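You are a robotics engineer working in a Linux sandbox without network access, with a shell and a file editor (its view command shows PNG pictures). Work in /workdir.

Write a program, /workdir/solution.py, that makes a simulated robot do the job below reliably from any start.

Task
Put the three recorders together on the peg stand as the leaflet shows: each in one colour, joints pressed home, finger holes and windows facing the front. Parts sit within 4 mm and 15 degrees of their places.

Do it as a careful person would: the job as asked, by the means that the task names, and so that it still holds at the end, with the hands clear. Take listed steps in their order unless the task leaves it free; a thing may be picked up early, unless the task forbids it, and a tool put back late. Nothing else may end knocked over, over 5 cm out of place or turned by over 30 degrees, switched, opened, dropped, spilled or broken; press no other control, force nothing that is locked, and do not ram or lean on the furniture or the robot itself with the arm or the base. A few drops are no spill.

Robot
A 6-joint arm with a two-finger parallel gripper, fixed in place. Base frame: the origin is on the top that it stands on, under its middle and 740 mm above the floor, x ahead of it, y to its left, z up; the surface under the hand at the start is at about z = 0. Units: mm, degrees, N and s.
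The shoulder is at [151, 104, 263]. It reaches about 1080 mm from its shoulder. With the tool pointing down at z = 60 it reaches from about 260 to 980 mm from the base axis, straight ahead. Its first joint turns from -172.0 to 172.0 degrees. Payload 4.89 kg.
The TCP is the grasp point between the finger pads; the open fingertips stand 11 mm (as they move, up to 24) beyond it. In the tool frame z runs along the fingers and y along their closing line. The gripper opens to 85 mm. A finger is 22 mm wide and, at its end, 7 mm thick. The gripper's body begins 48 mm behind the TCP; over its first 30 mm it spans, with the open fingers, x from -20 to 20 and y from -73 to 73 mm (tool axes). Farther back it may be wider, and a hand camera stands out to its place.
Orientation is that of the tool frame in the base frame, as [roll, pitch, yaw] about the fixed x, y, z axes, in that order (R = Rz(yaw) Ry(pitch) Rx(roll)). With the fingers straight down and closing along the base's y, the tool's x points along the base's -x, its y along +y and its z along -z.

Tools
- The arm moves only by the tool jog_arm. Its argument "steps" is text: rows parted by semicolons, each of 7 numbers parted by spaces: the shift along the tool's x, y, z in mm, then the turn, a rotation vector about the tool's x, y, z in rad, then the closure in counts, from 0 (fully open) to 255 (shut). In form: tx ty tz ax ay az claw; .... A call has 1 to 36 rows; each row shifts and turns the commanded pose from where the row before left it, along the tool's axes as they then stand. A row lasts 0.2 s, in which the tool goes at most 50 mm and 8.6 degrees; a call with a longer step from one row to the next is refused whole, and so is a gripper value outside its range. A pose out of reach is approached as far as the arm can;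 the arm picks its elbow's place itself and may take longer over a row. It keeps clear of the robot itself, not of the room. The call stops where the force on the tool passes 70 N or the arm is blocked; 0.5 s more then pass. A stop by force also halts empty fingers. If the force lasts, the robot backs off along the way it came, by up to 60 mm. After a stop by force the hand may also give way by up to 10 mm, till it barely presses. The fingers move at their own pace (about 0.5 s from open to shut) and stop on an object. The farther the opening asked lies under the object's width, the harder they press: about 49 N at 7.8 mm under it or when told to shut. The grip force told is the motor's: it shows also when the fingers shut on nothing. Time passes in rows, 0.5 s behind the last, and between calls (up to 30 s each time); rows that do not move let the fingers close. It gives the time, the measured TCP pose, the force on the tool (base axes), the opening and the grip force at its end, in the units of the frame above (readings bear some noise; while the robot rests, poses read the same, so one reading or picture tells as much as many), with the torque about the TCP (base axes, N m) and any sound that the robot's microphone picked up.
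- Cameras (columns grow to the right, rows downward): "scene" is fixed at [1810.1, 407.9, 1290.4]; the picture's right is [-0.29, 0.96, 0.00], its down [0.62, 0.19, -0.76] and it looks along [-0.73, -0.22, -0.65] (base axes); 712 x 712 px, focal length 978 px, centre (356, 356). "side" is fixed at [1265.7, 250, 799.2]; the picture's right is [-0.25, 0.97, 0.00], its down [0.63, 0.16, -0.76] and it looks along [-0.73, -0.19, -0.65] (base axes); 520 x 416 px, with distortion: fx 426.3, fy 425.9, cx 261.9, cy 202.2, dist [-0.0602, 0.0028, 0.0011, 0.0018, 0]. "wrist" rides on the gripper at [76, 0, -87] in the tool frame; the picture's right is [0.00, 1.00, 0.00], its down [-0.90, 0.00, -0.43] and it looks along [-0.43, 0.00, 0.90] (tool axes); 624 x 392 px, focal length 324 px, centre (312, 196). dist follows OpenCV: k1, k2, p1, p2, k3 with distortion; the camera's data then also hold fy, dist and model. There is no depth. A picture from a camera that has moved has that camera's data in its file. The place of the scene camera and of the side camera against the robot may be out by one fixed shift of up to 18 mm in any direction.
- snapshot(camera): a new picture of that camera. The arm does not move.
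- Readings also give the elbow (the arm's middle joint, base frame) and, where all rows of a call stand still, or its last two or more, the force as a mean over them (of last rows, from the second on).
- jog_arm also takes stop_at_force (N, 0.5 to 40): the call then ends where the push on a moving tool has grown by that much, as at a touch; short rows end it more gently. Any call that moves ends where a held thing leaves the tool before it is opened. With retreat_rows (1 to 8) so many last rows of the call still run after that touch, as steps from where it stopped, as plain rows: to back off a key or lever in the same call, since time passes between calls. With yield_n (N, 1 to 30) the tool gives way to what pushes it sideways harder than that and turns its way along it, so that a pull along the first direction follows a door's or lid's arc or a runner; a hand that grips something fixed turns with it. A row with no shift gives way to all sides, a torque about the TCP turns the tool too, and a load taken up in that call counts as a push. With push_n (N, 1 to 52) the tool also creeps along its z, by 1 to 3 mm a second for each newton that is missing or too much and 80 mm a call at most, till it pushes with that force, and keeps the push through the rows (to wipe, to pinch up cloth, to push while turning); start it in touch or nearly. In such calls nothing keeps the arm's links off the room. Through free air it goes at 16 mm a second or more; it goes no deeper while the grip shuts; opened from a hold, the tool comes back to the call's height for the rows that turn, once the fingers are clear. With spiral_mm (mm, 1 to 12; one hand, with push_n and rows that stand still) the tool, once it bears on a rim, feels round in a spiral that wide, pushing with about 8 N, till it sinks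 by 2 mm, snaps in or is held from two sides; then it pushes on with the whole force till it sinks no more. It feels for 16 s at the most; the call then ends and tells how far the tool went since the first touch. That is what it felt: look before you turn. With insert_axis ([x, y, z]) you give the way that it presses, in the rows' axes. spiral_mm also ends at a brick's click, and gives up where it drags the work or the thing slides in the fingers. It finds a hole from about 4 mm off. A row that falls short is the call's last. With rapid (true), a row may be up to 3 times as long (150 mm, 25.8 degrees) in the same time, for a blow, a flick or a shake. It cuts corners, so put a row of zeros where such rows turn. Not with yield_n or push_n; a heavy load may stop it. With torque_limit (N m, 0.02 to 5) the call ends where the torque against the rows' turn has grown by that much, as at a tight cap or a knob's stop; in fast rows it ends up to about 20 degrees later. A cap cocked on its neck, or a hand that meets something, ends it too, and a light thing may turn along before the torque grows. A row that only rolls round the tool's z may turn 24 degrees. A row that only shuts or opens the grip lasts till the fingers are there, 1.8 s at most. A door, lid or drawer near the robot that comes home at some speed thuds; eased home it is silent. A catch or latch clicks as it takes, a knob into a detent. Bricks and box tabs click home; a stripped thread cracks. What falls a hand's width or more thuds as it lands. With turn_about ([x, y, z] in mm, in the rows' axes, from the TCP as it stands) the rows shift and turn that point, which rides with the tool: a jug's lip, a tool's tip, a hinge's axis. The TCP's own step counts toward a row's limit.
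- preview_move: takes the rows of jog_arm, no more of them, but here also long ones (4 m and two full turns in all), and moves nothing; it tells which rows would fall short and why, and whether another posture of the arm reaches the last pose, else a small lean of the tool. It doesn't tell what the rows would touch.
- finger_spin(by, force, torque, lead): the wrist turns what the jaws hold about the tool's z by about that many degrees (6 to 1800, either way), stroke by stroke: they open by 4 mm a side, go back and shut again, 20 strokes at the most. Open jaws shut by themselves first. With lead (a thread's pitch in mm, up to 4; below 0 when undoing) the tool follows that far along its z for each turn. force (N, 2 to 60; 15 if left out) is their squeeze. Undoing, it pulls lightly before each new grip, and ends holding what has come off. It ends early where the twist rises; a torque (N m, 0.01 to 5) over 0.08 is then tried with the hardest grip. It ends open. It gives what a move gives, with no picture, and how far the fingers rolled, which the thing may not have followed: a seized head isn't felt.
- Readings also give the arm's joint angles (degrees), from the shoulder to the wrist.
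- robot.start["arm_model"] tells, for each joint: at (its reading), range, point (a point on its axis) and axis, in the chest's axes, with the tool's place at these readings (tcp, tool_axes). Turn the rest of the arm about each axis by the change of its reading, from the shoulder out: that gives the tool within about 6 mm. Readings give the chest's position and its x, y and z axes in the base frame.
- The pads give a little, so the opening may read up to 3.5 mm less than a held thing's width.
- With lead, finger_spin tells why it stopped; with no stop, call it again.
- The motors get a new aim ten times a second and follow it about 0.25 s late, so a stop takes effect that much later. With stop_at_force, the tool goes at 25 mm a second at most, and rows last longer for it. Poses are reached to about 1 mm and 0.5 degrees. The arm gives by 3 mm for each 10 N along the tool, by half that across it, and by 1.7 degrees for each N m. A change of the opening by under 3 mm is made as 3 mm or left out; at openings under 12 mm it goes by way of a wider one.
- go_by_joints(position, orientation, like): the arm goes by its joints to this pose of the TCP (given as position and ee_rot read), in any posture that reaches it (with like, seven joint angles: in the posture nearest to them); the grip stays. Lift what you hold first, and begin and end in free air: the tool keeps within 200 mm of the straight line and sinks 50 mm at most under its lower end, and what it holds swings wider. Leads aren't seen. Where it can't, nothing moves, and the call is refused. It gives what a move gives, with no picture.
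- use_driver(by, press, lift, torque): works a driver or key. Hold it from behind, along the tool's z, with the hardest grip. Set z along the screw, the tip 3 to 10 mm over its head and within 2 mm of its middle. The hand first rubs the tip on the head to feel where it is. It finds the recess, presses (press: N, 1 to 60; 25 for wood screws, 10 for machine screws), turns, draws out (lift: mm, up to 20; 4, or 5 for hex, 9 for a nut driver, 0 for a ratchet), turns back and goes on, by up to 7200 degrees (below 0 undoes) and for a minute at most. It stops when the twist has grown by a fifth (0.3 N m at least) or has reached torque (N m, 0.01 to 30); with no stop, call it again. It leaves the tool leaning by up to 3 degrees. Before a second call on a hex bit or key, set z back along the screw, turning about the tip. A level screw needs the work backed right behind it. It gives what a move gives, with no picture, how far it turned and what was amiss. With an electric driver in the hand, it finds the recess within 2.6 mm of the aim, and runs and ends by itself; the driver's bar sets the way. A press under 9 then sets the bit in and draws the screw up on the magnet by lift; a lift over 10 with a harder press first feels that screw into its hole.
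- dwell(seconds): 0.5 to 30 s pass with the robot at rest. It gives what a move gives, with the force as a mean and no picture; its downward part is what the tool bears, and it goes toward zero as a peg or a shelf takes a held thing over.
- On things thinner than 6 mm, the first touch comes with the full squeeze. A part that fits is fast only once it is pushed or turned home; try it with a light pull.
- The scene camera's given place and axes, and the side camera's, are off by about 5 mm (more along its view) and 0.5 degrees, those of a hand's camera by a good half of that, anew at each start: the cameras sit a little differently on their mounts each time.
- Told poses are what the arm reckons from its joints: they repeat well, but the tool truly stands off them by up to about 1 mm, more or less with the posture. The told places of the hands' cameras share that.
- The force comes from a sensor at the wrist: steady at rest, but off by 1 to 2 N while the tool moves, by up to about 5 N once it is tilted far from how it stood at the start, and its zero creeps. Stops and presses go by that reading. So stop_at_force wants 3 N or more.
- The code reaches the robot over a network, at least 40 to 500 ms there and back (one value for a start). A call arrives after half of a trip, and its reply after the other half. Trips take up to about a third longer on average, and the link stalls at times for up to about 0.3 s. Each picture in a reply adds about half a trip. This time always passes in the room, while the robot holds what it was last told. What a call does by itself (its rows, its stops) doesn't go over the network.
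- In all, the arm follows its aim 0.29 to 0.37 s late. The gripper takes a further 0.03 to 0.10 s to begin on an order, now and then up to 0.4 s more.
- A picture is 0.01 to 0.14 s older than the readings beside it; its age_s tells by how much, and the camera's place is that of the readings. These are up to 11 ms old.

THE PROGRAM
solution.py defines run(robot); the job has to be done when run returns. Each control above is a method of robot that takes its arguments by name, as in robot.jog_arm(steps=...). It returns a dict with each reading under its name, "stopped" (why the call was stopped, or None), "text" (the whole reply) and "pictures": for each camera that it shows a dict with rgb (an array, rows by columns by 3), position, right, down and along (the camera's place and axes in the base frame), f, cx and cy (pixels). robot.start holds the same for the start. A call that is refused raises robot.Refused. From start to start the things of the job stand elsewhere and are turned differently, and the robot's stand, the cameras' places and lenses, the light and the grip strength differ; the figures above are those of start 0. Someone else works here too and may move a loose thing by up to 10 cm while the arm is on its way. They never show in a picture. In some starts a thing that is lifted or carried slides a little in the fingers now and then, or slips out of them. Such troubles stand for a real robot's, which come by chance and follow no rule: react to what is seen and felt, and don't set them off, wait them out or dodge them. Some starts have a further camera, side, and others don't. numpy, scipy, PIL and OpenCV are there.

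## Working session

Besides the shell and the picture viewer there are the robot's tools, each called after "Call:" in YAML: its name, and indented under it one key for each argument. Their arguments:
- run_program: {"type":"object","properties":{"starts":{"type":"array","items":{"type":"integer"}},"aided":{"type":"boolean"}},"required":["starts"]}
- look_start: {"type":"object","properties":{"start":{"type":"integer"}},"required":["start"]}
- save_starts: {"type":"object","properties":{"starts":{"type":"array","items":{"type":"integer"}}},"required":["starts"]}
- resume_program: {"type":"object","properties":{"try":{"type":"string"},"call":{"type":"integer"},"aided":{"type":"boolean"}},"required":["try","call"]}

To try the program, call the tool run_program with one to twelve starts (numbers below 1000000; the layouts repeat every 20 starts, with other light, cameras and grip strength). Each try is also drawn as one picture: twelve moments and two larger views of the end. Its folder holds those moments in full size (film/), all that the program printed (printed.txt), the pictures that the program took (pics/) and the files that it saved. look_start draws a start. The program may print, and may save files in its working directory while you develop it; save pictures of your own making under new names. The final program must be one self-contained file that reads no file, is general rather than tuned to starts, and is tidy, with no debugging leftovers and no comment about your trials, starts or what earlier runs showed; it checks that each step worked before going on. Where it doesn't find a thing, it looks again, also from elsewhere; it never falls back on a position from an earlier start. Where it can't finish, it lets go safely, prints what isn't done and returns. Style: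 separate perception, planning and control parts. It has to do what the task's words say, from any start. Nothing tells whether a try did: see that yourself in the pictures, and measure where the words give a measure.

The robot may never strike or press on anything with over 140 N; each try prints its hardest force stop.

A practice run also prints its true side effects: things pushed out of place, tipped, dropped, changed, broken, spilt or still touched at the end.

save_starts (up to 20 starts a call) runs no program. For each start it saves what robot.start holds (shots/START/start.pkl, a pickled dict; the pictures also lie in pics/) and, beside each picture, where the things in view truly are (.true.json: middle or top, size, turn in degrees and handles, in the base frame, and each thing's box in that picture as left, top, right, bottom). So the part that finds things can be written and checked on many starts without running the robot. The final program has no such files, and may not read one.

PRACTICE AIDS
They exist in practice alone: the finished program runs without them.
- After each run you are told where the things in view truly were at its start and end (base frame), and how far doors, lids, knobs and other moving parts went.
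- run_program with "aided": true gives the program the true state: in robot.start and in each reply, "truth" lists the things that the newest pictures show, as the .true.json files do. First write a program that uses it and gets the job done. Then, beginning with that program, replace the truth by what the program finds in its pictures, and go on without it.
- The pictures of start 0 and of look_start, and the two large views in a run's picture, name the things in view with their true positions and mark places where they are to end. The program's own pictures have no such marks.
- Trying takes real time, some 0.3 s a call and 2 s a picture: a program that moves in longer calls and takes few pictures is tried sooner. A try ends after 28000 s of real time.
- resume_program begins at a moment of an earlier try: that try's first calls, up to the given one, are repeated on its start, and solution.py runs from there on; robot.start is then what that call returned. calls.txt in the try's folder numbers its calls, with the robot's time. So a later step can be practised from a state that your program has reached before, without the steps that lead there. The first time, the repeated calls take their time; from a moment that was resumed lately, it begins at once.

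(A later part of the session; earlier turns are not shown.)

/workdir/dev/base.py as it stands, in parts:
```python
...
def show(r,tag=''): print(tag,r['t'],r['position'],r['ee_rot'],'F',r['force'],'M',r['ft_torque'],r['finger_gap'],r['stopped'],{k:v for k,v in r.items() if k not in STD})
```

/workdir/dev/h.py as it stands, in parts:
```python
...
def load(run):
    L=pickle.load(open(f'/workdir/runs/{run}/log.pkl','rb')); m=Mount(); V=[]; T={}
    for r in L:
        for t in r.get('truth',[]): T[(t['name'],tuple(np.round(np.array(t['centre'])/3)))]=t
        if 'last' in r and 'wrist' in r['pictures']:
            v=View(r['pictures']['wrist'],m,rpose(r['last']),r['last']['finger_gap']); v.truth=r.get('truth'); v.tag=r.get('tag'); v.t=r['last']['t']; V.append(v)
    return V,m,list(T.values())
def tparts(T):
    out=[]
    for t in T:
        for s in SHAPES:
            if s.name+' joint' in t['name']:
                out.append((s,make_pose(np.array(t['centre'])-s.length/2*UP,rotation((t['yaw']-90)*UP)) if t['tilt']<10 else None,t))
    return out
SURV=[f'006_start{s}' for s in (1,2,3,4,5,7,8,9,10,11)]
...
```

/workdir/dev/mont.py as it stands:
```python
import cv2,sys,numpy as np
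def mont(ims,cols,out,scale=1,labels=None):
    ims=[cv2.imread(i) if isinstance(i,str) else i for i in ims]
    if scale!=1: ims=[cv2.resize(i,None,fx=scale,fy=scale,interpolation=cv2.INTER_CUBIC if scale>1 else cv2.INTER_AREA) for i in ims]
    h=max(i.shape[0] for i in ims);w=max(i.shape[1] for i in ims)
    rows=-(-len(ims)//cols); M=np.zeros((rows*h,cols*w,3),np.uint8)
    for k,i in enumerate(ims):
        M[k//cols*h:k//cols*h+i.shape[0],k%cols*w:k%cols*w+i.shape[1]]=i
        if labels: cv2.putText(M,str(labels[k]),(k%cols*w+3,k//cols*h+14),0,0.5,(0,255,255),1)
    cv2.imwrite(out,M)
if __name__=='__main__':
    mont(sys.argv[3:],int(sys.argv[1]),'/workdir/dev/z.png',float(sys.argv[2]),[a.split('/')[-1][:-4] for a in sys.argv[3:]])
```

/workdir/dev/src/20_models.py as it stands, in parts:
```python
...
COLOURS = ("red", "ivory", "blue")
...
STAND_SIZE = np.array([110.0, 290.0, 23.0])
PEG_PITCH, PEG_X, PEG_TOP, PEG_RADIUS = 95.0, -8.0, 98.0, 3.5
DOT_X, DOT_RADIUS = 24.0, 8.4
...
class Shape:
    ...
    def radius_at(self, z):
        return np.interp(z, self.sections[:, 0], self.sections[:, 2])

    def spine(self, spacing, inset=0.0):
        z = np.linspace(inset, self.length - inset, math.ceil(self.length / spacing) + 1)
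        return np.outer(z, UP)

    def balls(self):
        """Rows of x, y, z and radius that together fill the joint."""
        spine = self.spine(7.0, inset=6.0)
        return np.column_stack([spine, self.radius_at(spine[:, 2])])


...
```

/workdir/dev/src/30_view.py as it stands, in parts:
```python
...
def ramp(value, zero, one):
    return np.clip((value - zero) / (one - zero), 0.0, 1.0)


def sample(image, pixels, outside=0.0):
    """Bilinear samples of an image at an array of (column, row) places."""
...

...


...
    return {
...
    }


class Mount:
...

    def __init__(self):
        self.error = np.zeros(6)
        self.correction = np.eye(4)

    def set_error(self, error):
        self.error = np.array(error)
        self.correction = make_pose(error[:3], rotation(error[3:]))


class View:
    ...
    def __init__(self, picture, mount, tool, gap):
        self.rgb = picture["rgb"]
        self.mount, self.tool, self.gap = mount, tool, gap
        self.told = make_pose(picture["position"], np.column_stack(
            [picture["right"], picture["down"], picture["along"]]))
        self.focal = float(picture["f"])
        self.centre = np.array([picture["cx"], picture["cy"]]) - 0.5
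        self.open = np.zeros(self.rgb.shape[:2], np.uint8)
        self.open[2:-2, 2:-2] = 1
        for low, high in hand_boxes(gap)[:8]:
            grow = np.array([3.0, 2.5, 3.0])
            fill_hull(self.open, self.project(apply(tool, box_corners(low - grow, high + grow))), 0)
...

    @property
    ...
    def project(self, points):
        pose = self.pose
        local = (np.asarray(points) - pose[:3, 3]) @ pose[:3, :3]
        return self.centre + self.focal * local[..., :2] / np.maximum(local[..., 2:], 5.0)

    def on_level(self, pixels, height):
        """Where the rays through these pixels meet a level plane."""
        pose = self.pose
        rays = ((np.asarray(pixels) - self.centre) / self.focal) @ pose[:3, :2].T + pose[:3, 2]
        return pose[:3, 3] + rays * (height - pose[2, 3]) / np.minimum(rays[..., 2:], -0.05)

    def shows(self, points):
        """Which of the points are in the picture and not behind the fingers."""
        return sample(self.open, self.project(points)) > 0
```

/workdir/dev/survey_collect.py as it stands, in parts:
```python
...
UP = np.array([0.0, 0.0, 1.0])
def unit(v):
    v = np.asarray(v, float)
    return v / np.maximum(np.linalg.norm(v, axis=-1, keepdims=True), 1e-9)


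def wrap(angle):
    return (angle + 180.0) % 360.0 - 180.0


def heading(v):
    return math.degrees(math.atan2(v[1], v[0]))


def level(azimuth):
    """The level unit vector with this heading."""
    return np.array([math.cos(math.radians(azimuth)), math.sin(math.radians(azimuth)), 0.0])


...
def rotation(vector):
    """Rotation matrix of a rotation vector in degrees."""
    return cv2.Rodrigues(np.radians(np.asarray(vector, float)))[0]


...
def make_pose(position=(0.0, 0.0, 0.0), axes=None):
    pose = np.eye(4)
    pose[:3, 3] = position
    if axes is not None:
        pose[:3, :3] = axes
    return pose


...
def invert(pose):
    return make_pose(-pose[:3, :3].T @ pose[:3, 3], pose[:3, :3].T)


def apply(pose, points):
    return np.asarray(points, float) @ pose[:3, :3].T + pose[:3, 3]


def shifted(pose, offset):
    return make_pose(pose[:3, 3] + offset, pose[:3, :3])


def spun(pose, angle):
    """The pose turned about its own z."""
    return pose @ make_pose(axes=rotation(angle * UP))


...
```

View /workdir/dev/z.png

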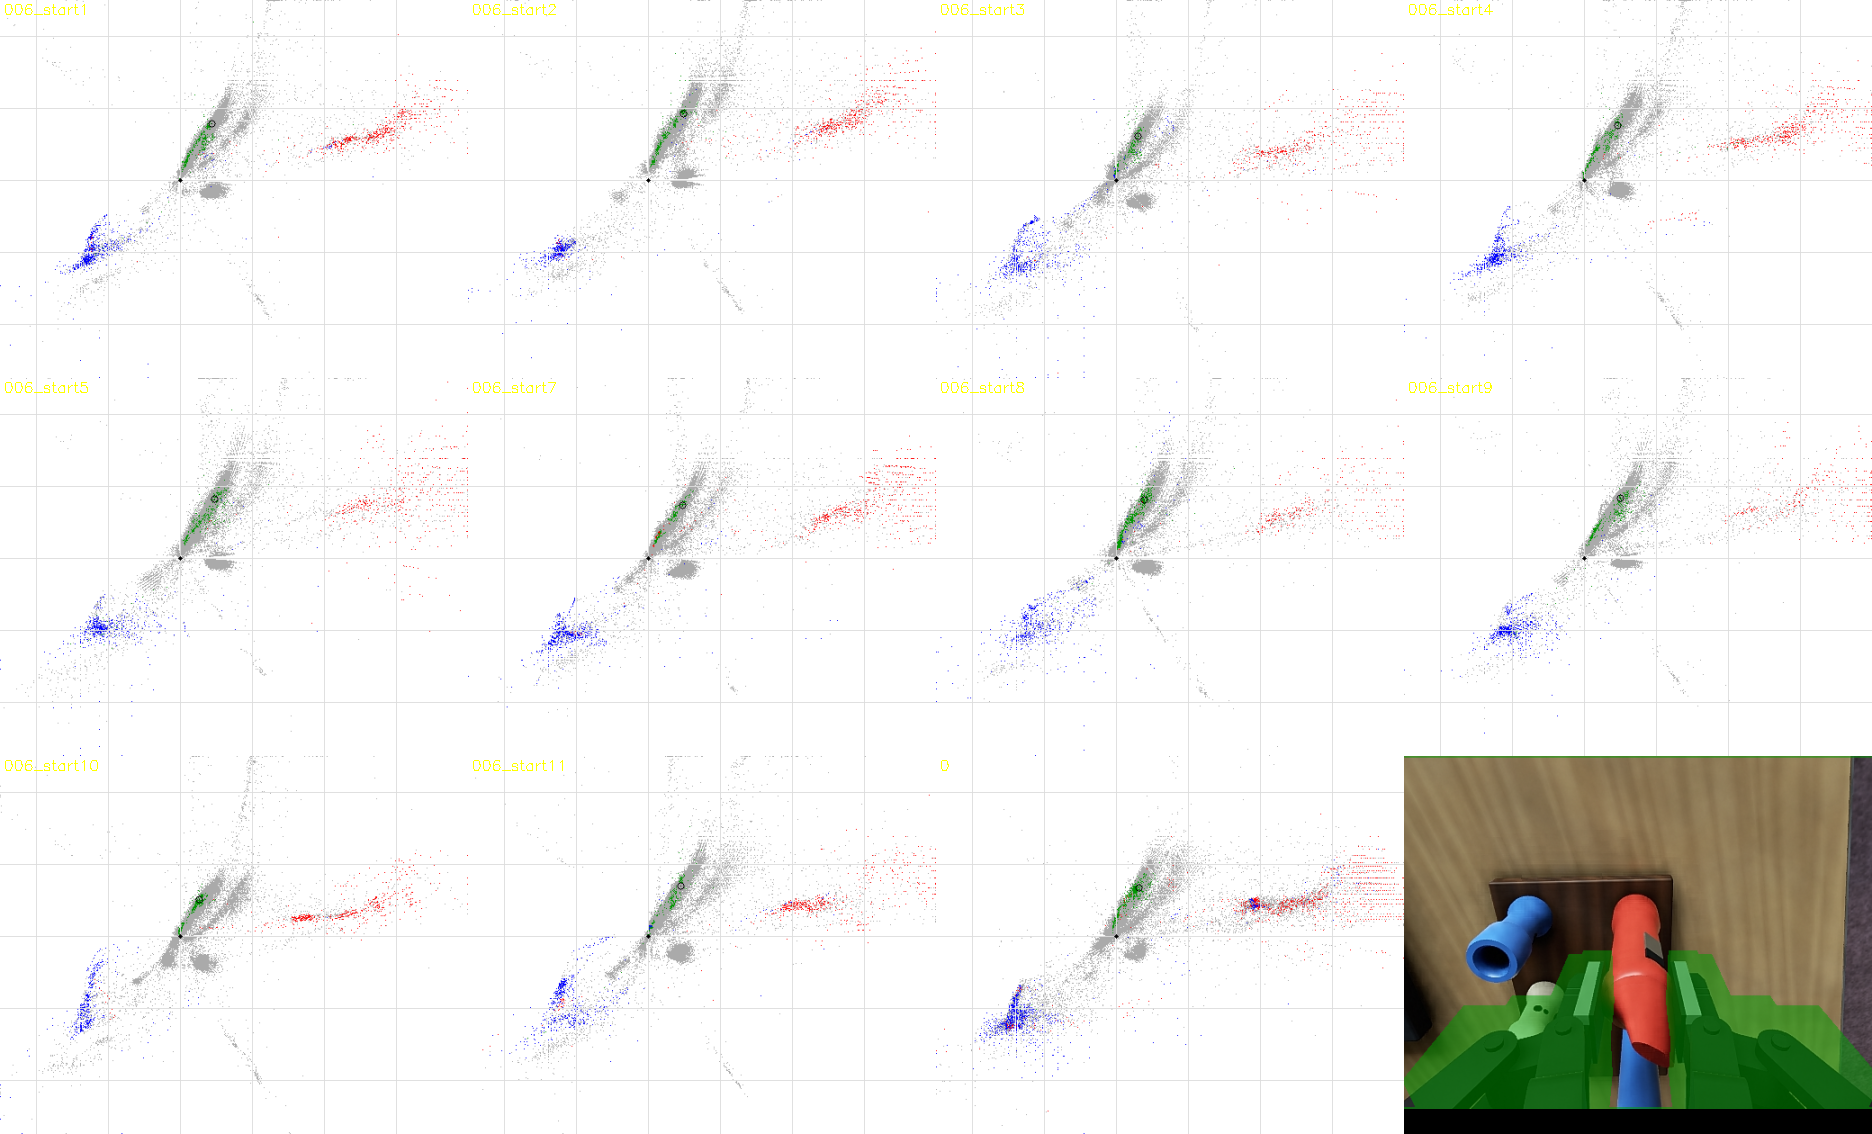

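```bash
cd /workdir; ls dev/src; rm -f dev/z.png; python3 - <<'E'
s=open('dev/src/30_view.py').read()
s=s.replace('''    """What is learnt about the wrist camera: how it sits off its told place, and its cast."""''','''    """How the wrist camera sits off its told place: a shift and a turn, in its own axes."""''')
s=s.replace("        self.gain = np.ones(3, np.float32)\n","").replace("        self._maps = {}\n","        self.tint = colour_maps(self.rgb)\n")
s=s.replace('''class Mount:''','''def chroma(rgb):
    """Log ratios red to green and green to blue, and the brightness."""
    logs = np.log(np.asarray(rgb, np.float32) + 4.0)
    return logs[..., 0] - logs[..., 1], logs[..., 1] - logs[..., 2], np.max(rgb, -1)


def colour_maps(rgb):
    """For each colour, how well each pixel suits it (0 to 1). Ivory also lets pale wood pass."""
    a, b, light = chroma(cv2.GaussianBlur(rgb.astype(np.float32), (0, 0), 0.7))
    return {
        "red": ramp(a - 0.6 * np.abs(b), 0.33, 0.52) * ramp(light, 15, 35),
        "blue": ramp(-a - b, 0.38, 0.65) * ramp(-a, 0.1, 0.25) * ramp(-b, -0.05, 0.08)
        * ramp(light, 15, 35),
        "ivory": ramp(np.abs(a - 0.5 * b), 0.17, 0.1) * ramp(b, -0.12, -0.04) * ramp(b, 0.7, 0.55)
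        * ramp(light, 40, 65),
        "brown": ramp(a - 0.6 * b, 0.02, 0.08) * ramp(a - 0.6 * b, 0.45, 0.33) * ramp(b, 0.0, 0.08)
        * ramp(light, 160, 125),
    }


class Mount:''')
s=s.rstrip()+"\n\n\n"
open('dev/src/30_view.py','w').write(s)
E
cat > dev/src/32_stand.py <<'E'
# ---- The stand, by its three coloured dots ----


def dot_place(colour):
    return np.array([DOT_X, PEG_PITCH * (COLOURS.index(colour) - 1), STAND_SIZE[2]])


def stand_pose(values):
    return make_pose([values[0], values[1], 0.0], rotation(values[2] * UP))


def measure_dot(view, guess):
    """Colour and centre (pixels) of a round dot on a dark ground near this point, or None."""
    x, y = np.meshgrid(*[np.arange(-13.0, 13.1, 0.5)] * 2)
    offsets, radius = np.stack([x, y, 0.0 * x], -1), np.hypot(x, y)
    core, ring = radius < DOT_RADIUS - 2.5, (radius > DOT_RADIUS + 2.5) & (radius < 13.0)
    centre = guess
    for _ in range(3):
        if not view.shows(centre + offsets[ring]).all():
            return None
        patch = sample(view.rgb, view.project(centre + offsets)).astype(float)
        paint, ground = np.median(patch[core], 0), np.median(patch[ring], 0)
        if paint.max() < ground.max() + 30.0:
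            return None
        share = ramp((patch - ground) @ (paint - ground) / np.sum((paint - ground) ** 2), 0.3, 0.7)
        share *= radius < 13.0
        centre = centre + np.tensordot(share, offsets, 2) / share.sum()
    size = math.sqrt(share.sum() * 0.25 / math.pi)
    if abs(size - DOT_RADIUS) > 1.0 or np.abs(share - (radius < size)).sum() > 0.14 * share.sum():
        return None
    a, b, _ = chroma(paint)
    if chroma(ground)[0] > 0.2:
        return None
    return "red" if a > 0.35 else "blue" if a + b < -0.3 else "ivory", view.project(centre)


def find_dots(view):
    """All dots of the stand's kind that the picture shows: (colour, pixel) pairs."""
    light, dots = view.rgb.max(2), []
    for threshold in (70, 100, 135, 175):
        _, _, stats, centres = cv2.connectedComponentsWithStats((light > threshold) * view.open)
        places = view.on_level(centres[1:], STAND_SIZE[2])
        rays = places - view.position
        expected = (math.pi * (DOT_RADIUS * view.focal) ** 2 * np.abs(rays[:, 2])
                    / np.abs(rays @ view.pose[:3, 2]) ** 3)
        for i in np.flatnonzero(np.abs(np.log(stats[1:, cv2.CC_STAT_AREA] / expected)) < 0.45):
            if expected[i] > 20 and all(np.hypot(*(centres[i + 1] - p)) > 4 for _, p in dots):
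                dot = measure_dot(view, places[i])
                if dot:
                    dots.append(dot)
    return dots


def dots_of(stand, view, dots, tolerance):
    """Those of the dots that lie where a stand with this pose has them."""
    return [(colour, pixel) for colour, pixel in dots if np.linalg.norm(
        view.on_level(pixel, STAND_SIZE[2]) - apply(stand, dot_place(colour))) < tolerance]


def stand_from_dots(view, dots):
    """The stand's pose if at least two of its dots are rightly spaced, else None."""
    best, most = None, 0
    for (first, p), (second, q) in itertools.permutations(dots, 2):
        span = dot_place(second)[1] - dot_place(first)[1]
        a, b = view.on_level(np.array([p, q]), STAND_SIZE[2])
        if span > 0 and abs(np.linalg.norm(b - a) / span - 1.0) < 0.04:
            axes = rotation((heading(b - a) - 90.0) * UP)
            stand = make_pose((a + b - axes @ (dot_place(first) + dot_place(second))) / 2, axes)
            count = len(dots_of(stand, view, dots, 6.0))
            if count > most:
                best, most = stand, count
    return best


class StandTracker:
    """Follows the stand, and calibrates the wrist camera from all the sightings of its dots."""

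    def __init__(self, mount):
        self.mount = mount
        self.stays = []  # for each place where the stand has stood: its values and sightings
        self.pose = None

    def update(self, view):
        """Take in a picture; tells how many of the stand's dots it shows."""
        dots = find_dots(view)
        seen = stand_from_dots(view, dots)
        settled = sum(len(sightings) for _, sightings in self.stays) >= 5
        tolerance = 2.5 if settled else 16.0
        if seen is not None:
            dots = dots_of(seen, view, dots, 6.0)
            if self.pose is None or len(dots_of(self.pose, view, dots, tolerance)) < len(dots):
                self.stays.append((np.array([*seen[:2, 3], heading(seen[:3, 0])]), []))
        else:
            dots = [] if self.pose is None else dots_of(self.pose, view, dots, tolerance)
        if dots:
            self.stays[-1][1].append((view.told, np.array([dot_place(c) for c, _ in dots]),
                                      np.array([(p - view.centre) / view.focal for _, p in dots])))
            self._adjust()
        return len(dots)

    def _adjust(self):
        def misfit(values):
            correction = make_pose(values[:3], rotation(values[3:6]))
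            errors = [values[:7] / [3.0, 3.0, 3.0, 0.4, 0.4, 0.4, 0.6]]
            for (_, sightings), place in zip(self.stays, values[7:].reshape(-1, 3)):
                stand = shifted(stand_pose(place), values[6] * UP)
                for told, points, rays in sightings:
                    local = apply(invert(told @ correction) @ stand, points)
                    errors.append((local[:, :2] - rays * local[:, 2:]).ravel() / 0.35)
            return np.concatenate(errors)

        first = np.concatenate([self.mount.error, [0.0]] + [values for values, _ in self.stays])
        best = least_squares(misfit, first, loss="soft_l1", f_scale=2.0, max_nfev=12).x
        self.mount.set_error(best[:6])
        for (values, _), place in zip(self.stays, best[7:].reshape(-1, 3)):
            values[:] = place
        self.pose = stand_pose(self.stays[-1][0])


E
cat > dev/src/34_fit.py <<'E'
# ---- Poses of things, by fitting their outlines ----

# How far a fit may leave its first guess: shifts and turns along the axes of a given frame.
STANDING = np.array([20.0, 20.0, 0.4, 0.3, 0.3, 40.0])
LOOSE = np.array([20.0, 20.0, 20.0, 15.0, 15.0, 40.0])
GRIPPED = np.array([4.0, 0.6, 8.0, 1.0, 6.0, 15.0])
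SEATED = np.array([3.0, 3.0, 6.0, 1.0, 1.0, 10.0])


def outline(rings, pose, view, count):
    """Points of a model on its outline in a picture, and the outline's outward normals."""
    flat = view.project(apply(pose, rings)).astype(np.float32)
    starts, ends, hulls = [], [], []
    for i in range(len(rings) - 1):
        corners = cv2.convexHull(flat[i:i + 2].reshape(-1, 2), returnPoints=False).ravel()
        starts.append(corners + i * rings.shape[1])
        ends.append(np.concatenate([starts[-1][1:], starts[-1][:1]]))
        hulls.append(len(corners))
    starts, ends = np.concatenate(starts), np.concatenate(ends)
    flat, points = flat.reshape(-1, 2), rings.reshape(-1, 3)
    sides = flat[ends] - flat[starts]
    lengths = np.maximum(np.hypot(*sides.T), 1e-6)
    normals = sides[:, ::-1] * np.float32([1, -1]) / lengths[:, None]
    run = np.cumsum(lengths)
    marks = np.arange(0.0, run[-1] - 1e-3, max(1.5, 2 * np.ptp(flat, axis=0).sum() / count))
    side = np.searchsorted(run, marks)
    back = ((run[side] - marks) / lengths[side])[:, None]
    places = points[ends[side]] * (1 - back) + points[starts[side]] * back
    pixels = view.project(apply(pose, places)).astype(np.float32)
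    beyond = pixels @ normals.T - np.sum(normals * flat[starts], 1)
    outer = np.maximum.reduceat(beyond, np.cumsum([0] + hulls[:-1]), axis=1).min(1) > -0.03
    keep = outer & (sample(view.open, pixels) > 0)
    return places[keep], normals[side][keep].astype(float)


def find_edges(view, colour, pixels, normals, reach):
    """For each outline point: the way along its normal to the likeliest edge, and its weight."""
    steps = np.arange(-reach - 2.0, reach + 2.1, 0.5)
    places = pixels[:, None] + steps[:, None] * normals[:, None]
    shade = 20.0 * np.sqrt(sample(view.rgb, places).astype(np.float32) + 8.0)
    suits = sample(view.tint[colour], places)
    clear = ndimage.minimum_filter1d(sample(view.open, places), 7, axis=1)
    change = np.linalg.norm(ndimage.gaussian_filter1d(shade, 1.2, axis=1, order=1), axis=2)
    peak = change >= ndimage.maximum_filter1d(change, 7, axis=1)
    doubt = 0.3 if colour == "ivory" else 0.8
    weight = (peak * clear * change ** 2 / (change ** 2 + 12.0))[:, 4:-4]
    weight = weight * suits[:, :-8] * (1.0 - doubt * suits[:, 8:])
    best = np.argmax(weight * np.exp(-0.8 * (steps[4:-4] / reach) ** 2), 1)
    rows = np.arange(len(pixels))
    before, at, after = (change[rows, best + k] for k in (3, 4, 5))
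    fine = 0.25 * (after - before) / np.maximum(2 * at - before - after, 1e-3)
    return steps[best + 4] + np.clip(fine, -0.25, 0.25), weight[rows, best]


def hidden(points, eye, balls):
    """Which points lie behind one of the balls (rows of x, y, z, radius), seen from the eye."""
    if balls is None or not len(balls):
        return np.zeros(len(points), bool)
    rays, centres = points - eye, balls[:, :3] - eye
    along = unit(rays) @ centres.T
    covered = np.sum(centres ** 2, 1) - along ** 2 < (balls[:, 3] + 1.5) ** 2
    return np.any(covered & (along > 0) & (along < np.linalg.norm(rays, axis=1)[:, None]), 1)


def fit_outline(rings, colour, guess, views, freedom, frame=None, reaches=(8, 4, 2.5, 1.5),
                others=None):
    """The pose near the guess whose outline suits the pictures best, and a score from 0 to 1."""
    if frame is None:
        frame = make_pose(apply(guess, rings.reshape(-1, 3).mean(0) * UP), guess[:3, :3])
    model, values, pose, score = invert(frame) @ guess, np.zeros(6), guess, 0.0
    for reach in reaches:
        slopes, gaps, weights = [], [], []
        for view in views:
            camera = view.pose
            depth = (apply(pose, rings[:, 0]) - camera[:3, 3]) @ camera[:3, 2]
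            if depth.min() < 30.0:
                continue
            points, normals = outline(rings, pose, view, 150)
            points = apply(pose, points)
            shown = ~hidden(points, camera[:3, 3], others)
            points, normals = points[shown], normals[shown]
            if len(points) < 15:
                continue
            scale = view.focal / depth.mean()
            gap, weight = find_edges(view, colour, view.project(points), normals,
                                     max(2, round(reach * scale)))
            local = apply(invert(camera), points)
            pull = np.column_stack([normals, -np.sum(normals * local[:, :2], 1) / local[:, 2]])
            pull = (pull * view.focal / local[:, 2:]) @ camera[:3, :3].T @ frame[:3, :3]
            arm = apply(invert(frame), points) - values[:3]
            noise = math.hypot(0.6, 0.35 * scale)
            slopes.append(np.hstack([pull, np.radians(np.cross(arm, pull))]) / noise)
            gaps.append(gap / noise)
            weights.append(weight)
        if not slopes:
            return guess, 0.0
        slope, gap, weight = np.vstack(slopes), np.concatenate(gaps), np.concatenate(weights)
        step = np.zeros(6)
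        for width in np.geomspace(1.5 * reach, max(1.0, reach / 4), 5):
            trust = 0.3 * weight / (1.0 + ((gap - slope @ step) / width) ** 2) ** 2
            step = np.linalg.solve(slope.T @ (slope * trust[:, None]) + np.diag(freedom ** -2.0),
                                   slope.T @ (trust * gap) - values / freedom ** 2)
        values += step
        pose = frame @ make_pose(values[:3], rotation(values[3:])) @ model
        score = np.mean(ramp(weight, 0.1, 0.4) * ramp(np.abs(gap - slope @ step), 2.0, 1.0))
    return pose, float(score)


def find_front(shape, pose, views, others=None):
    """The turn about its bore that puts a joint's marks on the dark spots that the pictures show.

    Returns that turn, or None where the pictures leave it in doubt.
    """
    angles = np.arange(0.0, 360.0, 2.0)
    heights = [mark[0] for mark in shape.marks]
    spare = max(mark[2] for mark in shape.marks) + 5.0
    z = np.arange(min(heights) - spare, max(heights) + spare, 1.0)
    normals = np.array([level(angle) for angle in angles])
    radius = shape.radius_at(z)
    surface = apply(pose, radius[:, None, None] * normals + z[:, None, None] * UP)
    pattern, near = np.zeros(surface.shape[:2]), np.zeros(surface.shape[:2])
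    for height, angle, tall, wide, is_round in shape.marks:
        along = np.abs(z - height)[:, None] + 0.0 * angles
        across = np.abs(np.radians(wrap(angles - angle))) * radius[:, None]
        beyond = (np.hypot(along, across) - wide if is_round
                  else np.maximum(along - tall, across - wide))
        pattern = np.maximum(pattern, ramp(beyond, 0.8, -0.8))
        near = np.maximum(near, beyond < 4.0)

    def slide(image, mask):
        spectrum = np.fft.rfft(image, axis=1) * np.conj(np.fft.rfft(mask, axis=1))
        return np.fft.irfft(spectrum.sum(0), len(angles))

    match, chance = np.zeros(len(angles)), np.zeros(len(angles))
    for view in views:
        rays = view.position - surface
        distance = np.linalg.norm(rays, axis=2)
        facing = np.sum(rays * (normals @ pose[:3, :3].T), 2) / distance
        square = facing / np.maximum(facing.max(1, keepdims=True), 0.05)
        weight = (ramp(square, 0.3, 0.55) * ramp(facing, 0.15, 0.3) * facing
                  * np.minimum(view.focal / distance, 2.0) ** 2 * view.shows(surface))
        weight[weight > 0] *= ~hidden(surface[weight > 0], view.position, others)
        if weight.sum() < 20.0:
            continue
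        light = sample(view.rgb, view.project(surface)).max(2).astype(float)
        dark = -np.log(light + 0.4 * np.median(light[weight > 0]) + 1.0)
        area, marked = slide(weight, near) + 1e-3, slide(weight, pattern)
        match += slide(weight * dark, pattern) - slide(weight * dark, near) * marked / area
        chance += slide(weight, pattern ** 2) - marked ** 2 / area
    merit = match - 0.25 * chance
    best = int(np.argmax(merit))
    rival = merit[np.abs(wrap(angles - angles[best])) > 16.0].max()
    if merit[best] < 1.5 or match[best] < 0.4 * chance[best] or rival > 0.6 * merit[best]:
        return None
    before, at, after = merit[best - 1], merit[best], merit[(best + 1) % len(angles)]
    return wrap(angles[best] + (after - before) / max(2 * at - before - after, 1e-9))


E
sed -i 's/\[(69.0, 0.0, 12.5, 5.0, False)\]/[(78.0, 0.0, 3.7, 5.0, False)]/' dev/src/20_models.py
cat >> dev/h.py <<'E'
def calib(V,m):
    tr=StandTracker(m); n=[tr.update(v) for v in V]; return tr,n
def draw(v,items,scale=3,crop=None,pad=14):
    im=cv2.resize(v.rgb[:,:,::-1],None,fx=scale,fy=scale,interpolation=cv2.INTER_CUBIC); al=[]
    for rings,pose in items:
        p,n=outline(rings,pose,v,150); px=v.project(apply(pose,p)); al.append(px)
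        for q in px: cv2.circle(im,tuple(np.round(((q+.5)*scale-.5)*4).astype(int).tolist()),3,(0,255,0),-1,shift=2)
    if crop:
        a=np.vstack(al[:1])
        if len(a)<10: return None
        c=(a.min(0)+a.max(0))/2; r=np.ptp(a,axis=0).max()/2+pad
        im=cv2.resize(cv2.getRectSubPix(im,(int(2*r*scale),)*2,tuple(((c+.5)*scale).tolist())),(crop,crop),interpolation=cv2.INTER_AREA)
    return im
E
cat > dev/a.py <<'E'
from h import *
for run in SURV+['004_start0','005_start0']:
    V,m,T=load(run); t0=time.time(); tr,n=calib(V,m); t1=time.time()
    st=[t for t in T if 'stand' in t['name']][-1]
    print(run,''.join(map(str,n)),len(tr.stays),np.round(m.error,2),np.round(tr.pose[:2,3]-st['centre'][:2],1),round(wrap(heading(tr.pose[:3,0])+90-st['yaw']),1),round(t1-t0,1))
    if run not in SURV: continue
    o=[]; TP=[(s,P) for s,P,t in tparts(T) if P is not None]
    for s,P in TP:
        oth=np.vstack([np.c_[apply(Q,q.balls()[:,:3]),q.balls()[:,3]] for q,Q in TP if Q is not P])
        pts=apply(P,s.spine(4,12)); col=max(COLOURS,key=lambda c:sum(sample(v.tint[c],v.project(pts))[v.shows(pts)].sum() for v in V))
        t0=time.time();F,sc=fit_outline(s.rings,col,shifted(P,[4,-3,0]),V,STANDING,others=oth); t1=time.time(); a=find_front(s,F,V,oth); t2=time.time()
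        o.append(f"{col[0]}{s.name[0]} {np.linalg.norm(F[:3,3]-P[:3,3]):.1f} {sc:.2f} "+('--' if a is None else f"{wrap(heading(spun(F,a)[:3,0])-heading(P[:3,0])):.0f}"))
    print('    ',' | '.join(sorted(o)),round(t1-t0,2),round(t2-t1,2))
E
python3 dev/a.py
```

```text
10_geometry.py
20_models.py
30_view.py
40_kinematics.py
006_start1 0233101233033 1 [ 0.23  0.67  0.74 -0.12  0.16  0.07] [ 0.8 -0.1] -0.2 0.7
     bf 0.5 0.88 -- | bh 0.7 0.68 -4 | bm 1.0 0.86 -1 | if 1.1 0.93 2 | im 1.2 0.89 1 | rf 1.7 0.86 -- | rh 0.9 0.84 -1 | rm 0.9 0.88 -- 0.08 0.02
006_start2 0332000030233 1 [ 2.06  2.24 -3.09 -0.1  -0.2  -0.22] [-0.5 -0.2] 0.1 0.6
     bf 1.5 0.62 -- | bm 1.6 0.69 -- | if 1.7 0.53 -- | im 1.6 0.67 -- | rf 0.7 0.59 -- | rh 1.6 0.68 -- | rm 1.6 0.73 -- 0.06 0.11
006_start3 0233100321133 1 [ 2.44  2.19 -4.49 -0.16  0.18 -0.08] [0.4 0.6] -0.0 0.7
     bf 1.1 0.85 1 | bh 1.1 0.72 -1 | bm 1.1 0.78 -0 | if 1.3 0.85 2 | im 0.7 0.76 -0 | rf 0.6 0.74 -- | rh 1.2 0.82 -1 | rm 0.6 0.87 2 0.17 0.02
006_start4 0220012232133 1 [ 0.92  1.7   6.53  0.37 -0.05  0.13] [-0.1  0.2] -0.3 0.7
     bf 1.2 0.67 -- | bh 1.8 0.59 -2 | bm 1.0 0.73 -- | if 0.6 0.64 -- | im 1.9 0.78 -- | rf 0.7 0.66 -- | rh 1.3 0.66 -3 | rm 0.8 0.82 -- 0.09 0.02
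006_start5 0331000221023 1 [-1.38 -2.14 -0.54 -0.04 -0.25 -0.05] [ 0.  -0.6] 0.1 0.5
     bf 1.2 0.74 -- | bh 1.1 0.58 -6 | bm 0.6 0.69 -- | if 1.5 0.69 -- | im 0.5 0.71 0 | rf 0.7 0.78 -- | rh 1.0 0.78 -2 | rm 0.6 0.79 -2 0.14 0.04
006_start7 0322000121033 1 [ 3.64 -4.05  1.98 -0.26 -0.12 -0.23] [0.3 0. ] 0.2 0.6
     bf 1.0 0.62 -- | bh 2.3 0.52 -- | bm 1.3 0.69 -- | if 1.5 0.60 -- | im 1.2 0.74 -- | rf 1.4 0.53 -- | rh 1.0 0.63 -3 | rm 1.1 0.66 -- 0.08 0.02
006_start8 0033001220032 1 [ 1.34  2.4   1.29  0.09  0.3  -0.29] [-0.1  0.1] 0.1 0.7
     bf 1.0 0.67 -- | bh 0.5 0.67 1 | bm 1.3 0.74 -- | if 1.5 0.78 -3 | ih 1.2 0.78 -3 | im 1.3 0.85 3 | rf 0.5 0.72 2 | rm 0.5 0.88 -0 0.1 0.02
006_start9 0331000220023 1 [0.63 0.91 3.79 0.4  0.04 0.37] [0.9 0.8] 0.2 0.5
     bf 1.9 0.73 -- | bh 1.8 0.49 -4 | bm 2.4 0.67 -- | if 1.6 0.72 -4 | im 1.2 0.79 -- | rf 2.3 0.76 -- | rm 1.8 0.77 -3 0.09 0.02
006_start10 0023000230033 1 [-0.27  3.04  1.44 -0.06 -0.13 -0.23] [-0.2  0.6] 0.5 0.5
     bf 2.4 0.65 -- | bm 1.3 0.74 -- | if 0.6 0.58 -- | im 1.4 0.74 -- | rf 1.2 0.70 -- | rh 2.0 0.68 -- | rm 1.3 0.74 -- 0.06 0.11
006_start11 0233000330032 1 [ 0.08 -3.26  5.5  -0.07 -0.16 -0.12] [0.1 0.1] -0.5 0.6
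     bf 0.9 0.85 -- | bh 0.7 0.59 3 | bm 0.4 0.74 -0 | if 1.0 0.91 -1 | im 0.5 0.88 1 | rf 0.5 0.82 -- | rh 0.9 0.81 -1 | rm 0.8 0.73 2 0.09 0.02
004_start0 3233322231122101122002 3 [ 0.59  1.33 -0.4   0.32  0.3   0.07] [0.4 0.4] 0.4 1.1
005_start0 000222100222222222 1 [ 0.63  0.93 -0.37  0.24  0.28  0.14] [-0.1 -0.3] 0.4 0.7
```

```bash
cd /workdir; rm -f dev/z.png; cat > dev/a.py <<'E'
from h import *
ims=[]
for run in ['006_start7','006_start9','006_start2']:
    V,m,T=load(run); tr,n=calib(V,m)
    print(run,[(i,np.round(np.array([p-v.project(apply(tr.pose,dot_place(c))) for c,p in dots_of(tr.pose,v,find_dots(v),6)]).ravel(),1).tolist()) for i,v in enumerate(V) if n[i]])
    print([np.round((invert(v.tool)@v.told)[:3,3]-[76.9,-.8,-87.2],1).tolist() for v in V])
    TP=[(s,P) for s,P,t in tparts(T) if P is not None]
    for s,P in [x for x in TP if x[0] is FOOT][1:2]+[x for x in TP if x[0] is HEAD][:1]:
        pts=apply(P,s.spine(4,12)); col=max(COLOURS,key=lambda c:sum(sample(v.tint[c],v.project(pts))[v.shows(pts)].sum() for v in V))
        F,sc=fit_outline(s.rings,col,P,V,STANDING)
        ims+=[i for i in [draw(v,[(s.rings,F)],6,200,6) for v in V] if i is not None][:8]
mont(ims,9,'/workdir/dev/z.png')
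E
python3 dev/a.py | sed 's/, /,/g'
```

```text
006_start7 [(1,[0.0,0.1,0.1,-0.0,0.1,0.0]),(2,[0.2,0.1,0.0,0.2]),(3,[0.1,-0.0,-0.1,-0.1]),(7,[-0.1,0.1]),(8,[0.0,-0.1,0.1,-0.1]),(9,[-0.1,-0.0]),(11,[-0.2,-0.0,-0.1,0.0,-0.0,0.1]),(12,[-0.0,0.1,-0.0,0.1,-0.0,0.1])]
[[-0.0,-0.1,-0.0],[0.2,-0.0,0.0],[-0.1,-0.0,-0.1],[0.3,-0.3,0.2],[0.0,0.0,0.2],[0.1,0.2,0.2],[-0.3,0.2,-0.1],[-0.0,-0.1,0.0],[0.0,0.1,0.1],[0.1,-0.1,0.4],[0.1,0.0,-0.2],[-0.0,-0.0,-0.1],[-0.1,0.3,-0.4]]
006_start9 [(1,[-0.1,0.0,-0.1,0.0,0.1,-0.0]),(2,[0.1,0.1,0.0,0.2,0.1,0.2]),(3,[-0.0,-0.1]),(7,[-0.0,-0.1,0.0,0.0]),(8,[-0.0,-0.1,-0.0,-0.1]),(11,[-0.1,-0.0,-0.3,-0.1]),(12,[0.1,-0.2,0.1,-0.0,-0.0,0.1])]
[[-0.7,-0.3,0.1],[0.4,-0.5,0.2],[-0.1,-0.2,0.0],[0.0,-0.3,0.1],[0.4,-0.1,0.1],[-0.1,-0.2,-0.1],[0.1,-0.1,0.1],[0.3,-0.1,0.1],[0.0,0.1,-0.1],[0.1,0.0,-0.1],[-0.3,-0.1,-0.0],[0.1,-0.0,0.1],[0.1,0.0,0.1]]
006_start2 [(1,[-0.1,0.1,-0.1,0.0,-0.0,-0.0]),(2,[0.0,-0.1,0.1,-0.1]),(3,[0.1,0.2,0.1,0.1]),(8,[0.1,-0.1,0.1,-0.1,0.1,-0.1]),(10,[-0.2,0.0,-0.2,0.0]),(11,[0.1,-0.1,-0.0,-0.1,-0.1,-0.2]),(12,[-0.1,0.0,-0.0,0.0,-0.1,0.0])]
[[-0.1,-0.2,0.1],[-0.1,-0.1,-0.2],[-0.1,-0.1,0.2],[0.1,-0.3,-0.0],[-0.1,-0.0,0.0],[-0.4,-0.3,0.0],[0.1,0.0,0.1],[-0.6,0.3,0.2],[0.3,0.2,0.2],[0.1,-0.0,-0.2],[-0.1,0.1,0.2],[0.1,-0.2,-0.1],[-0.2,0.1,-0.1]]
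```

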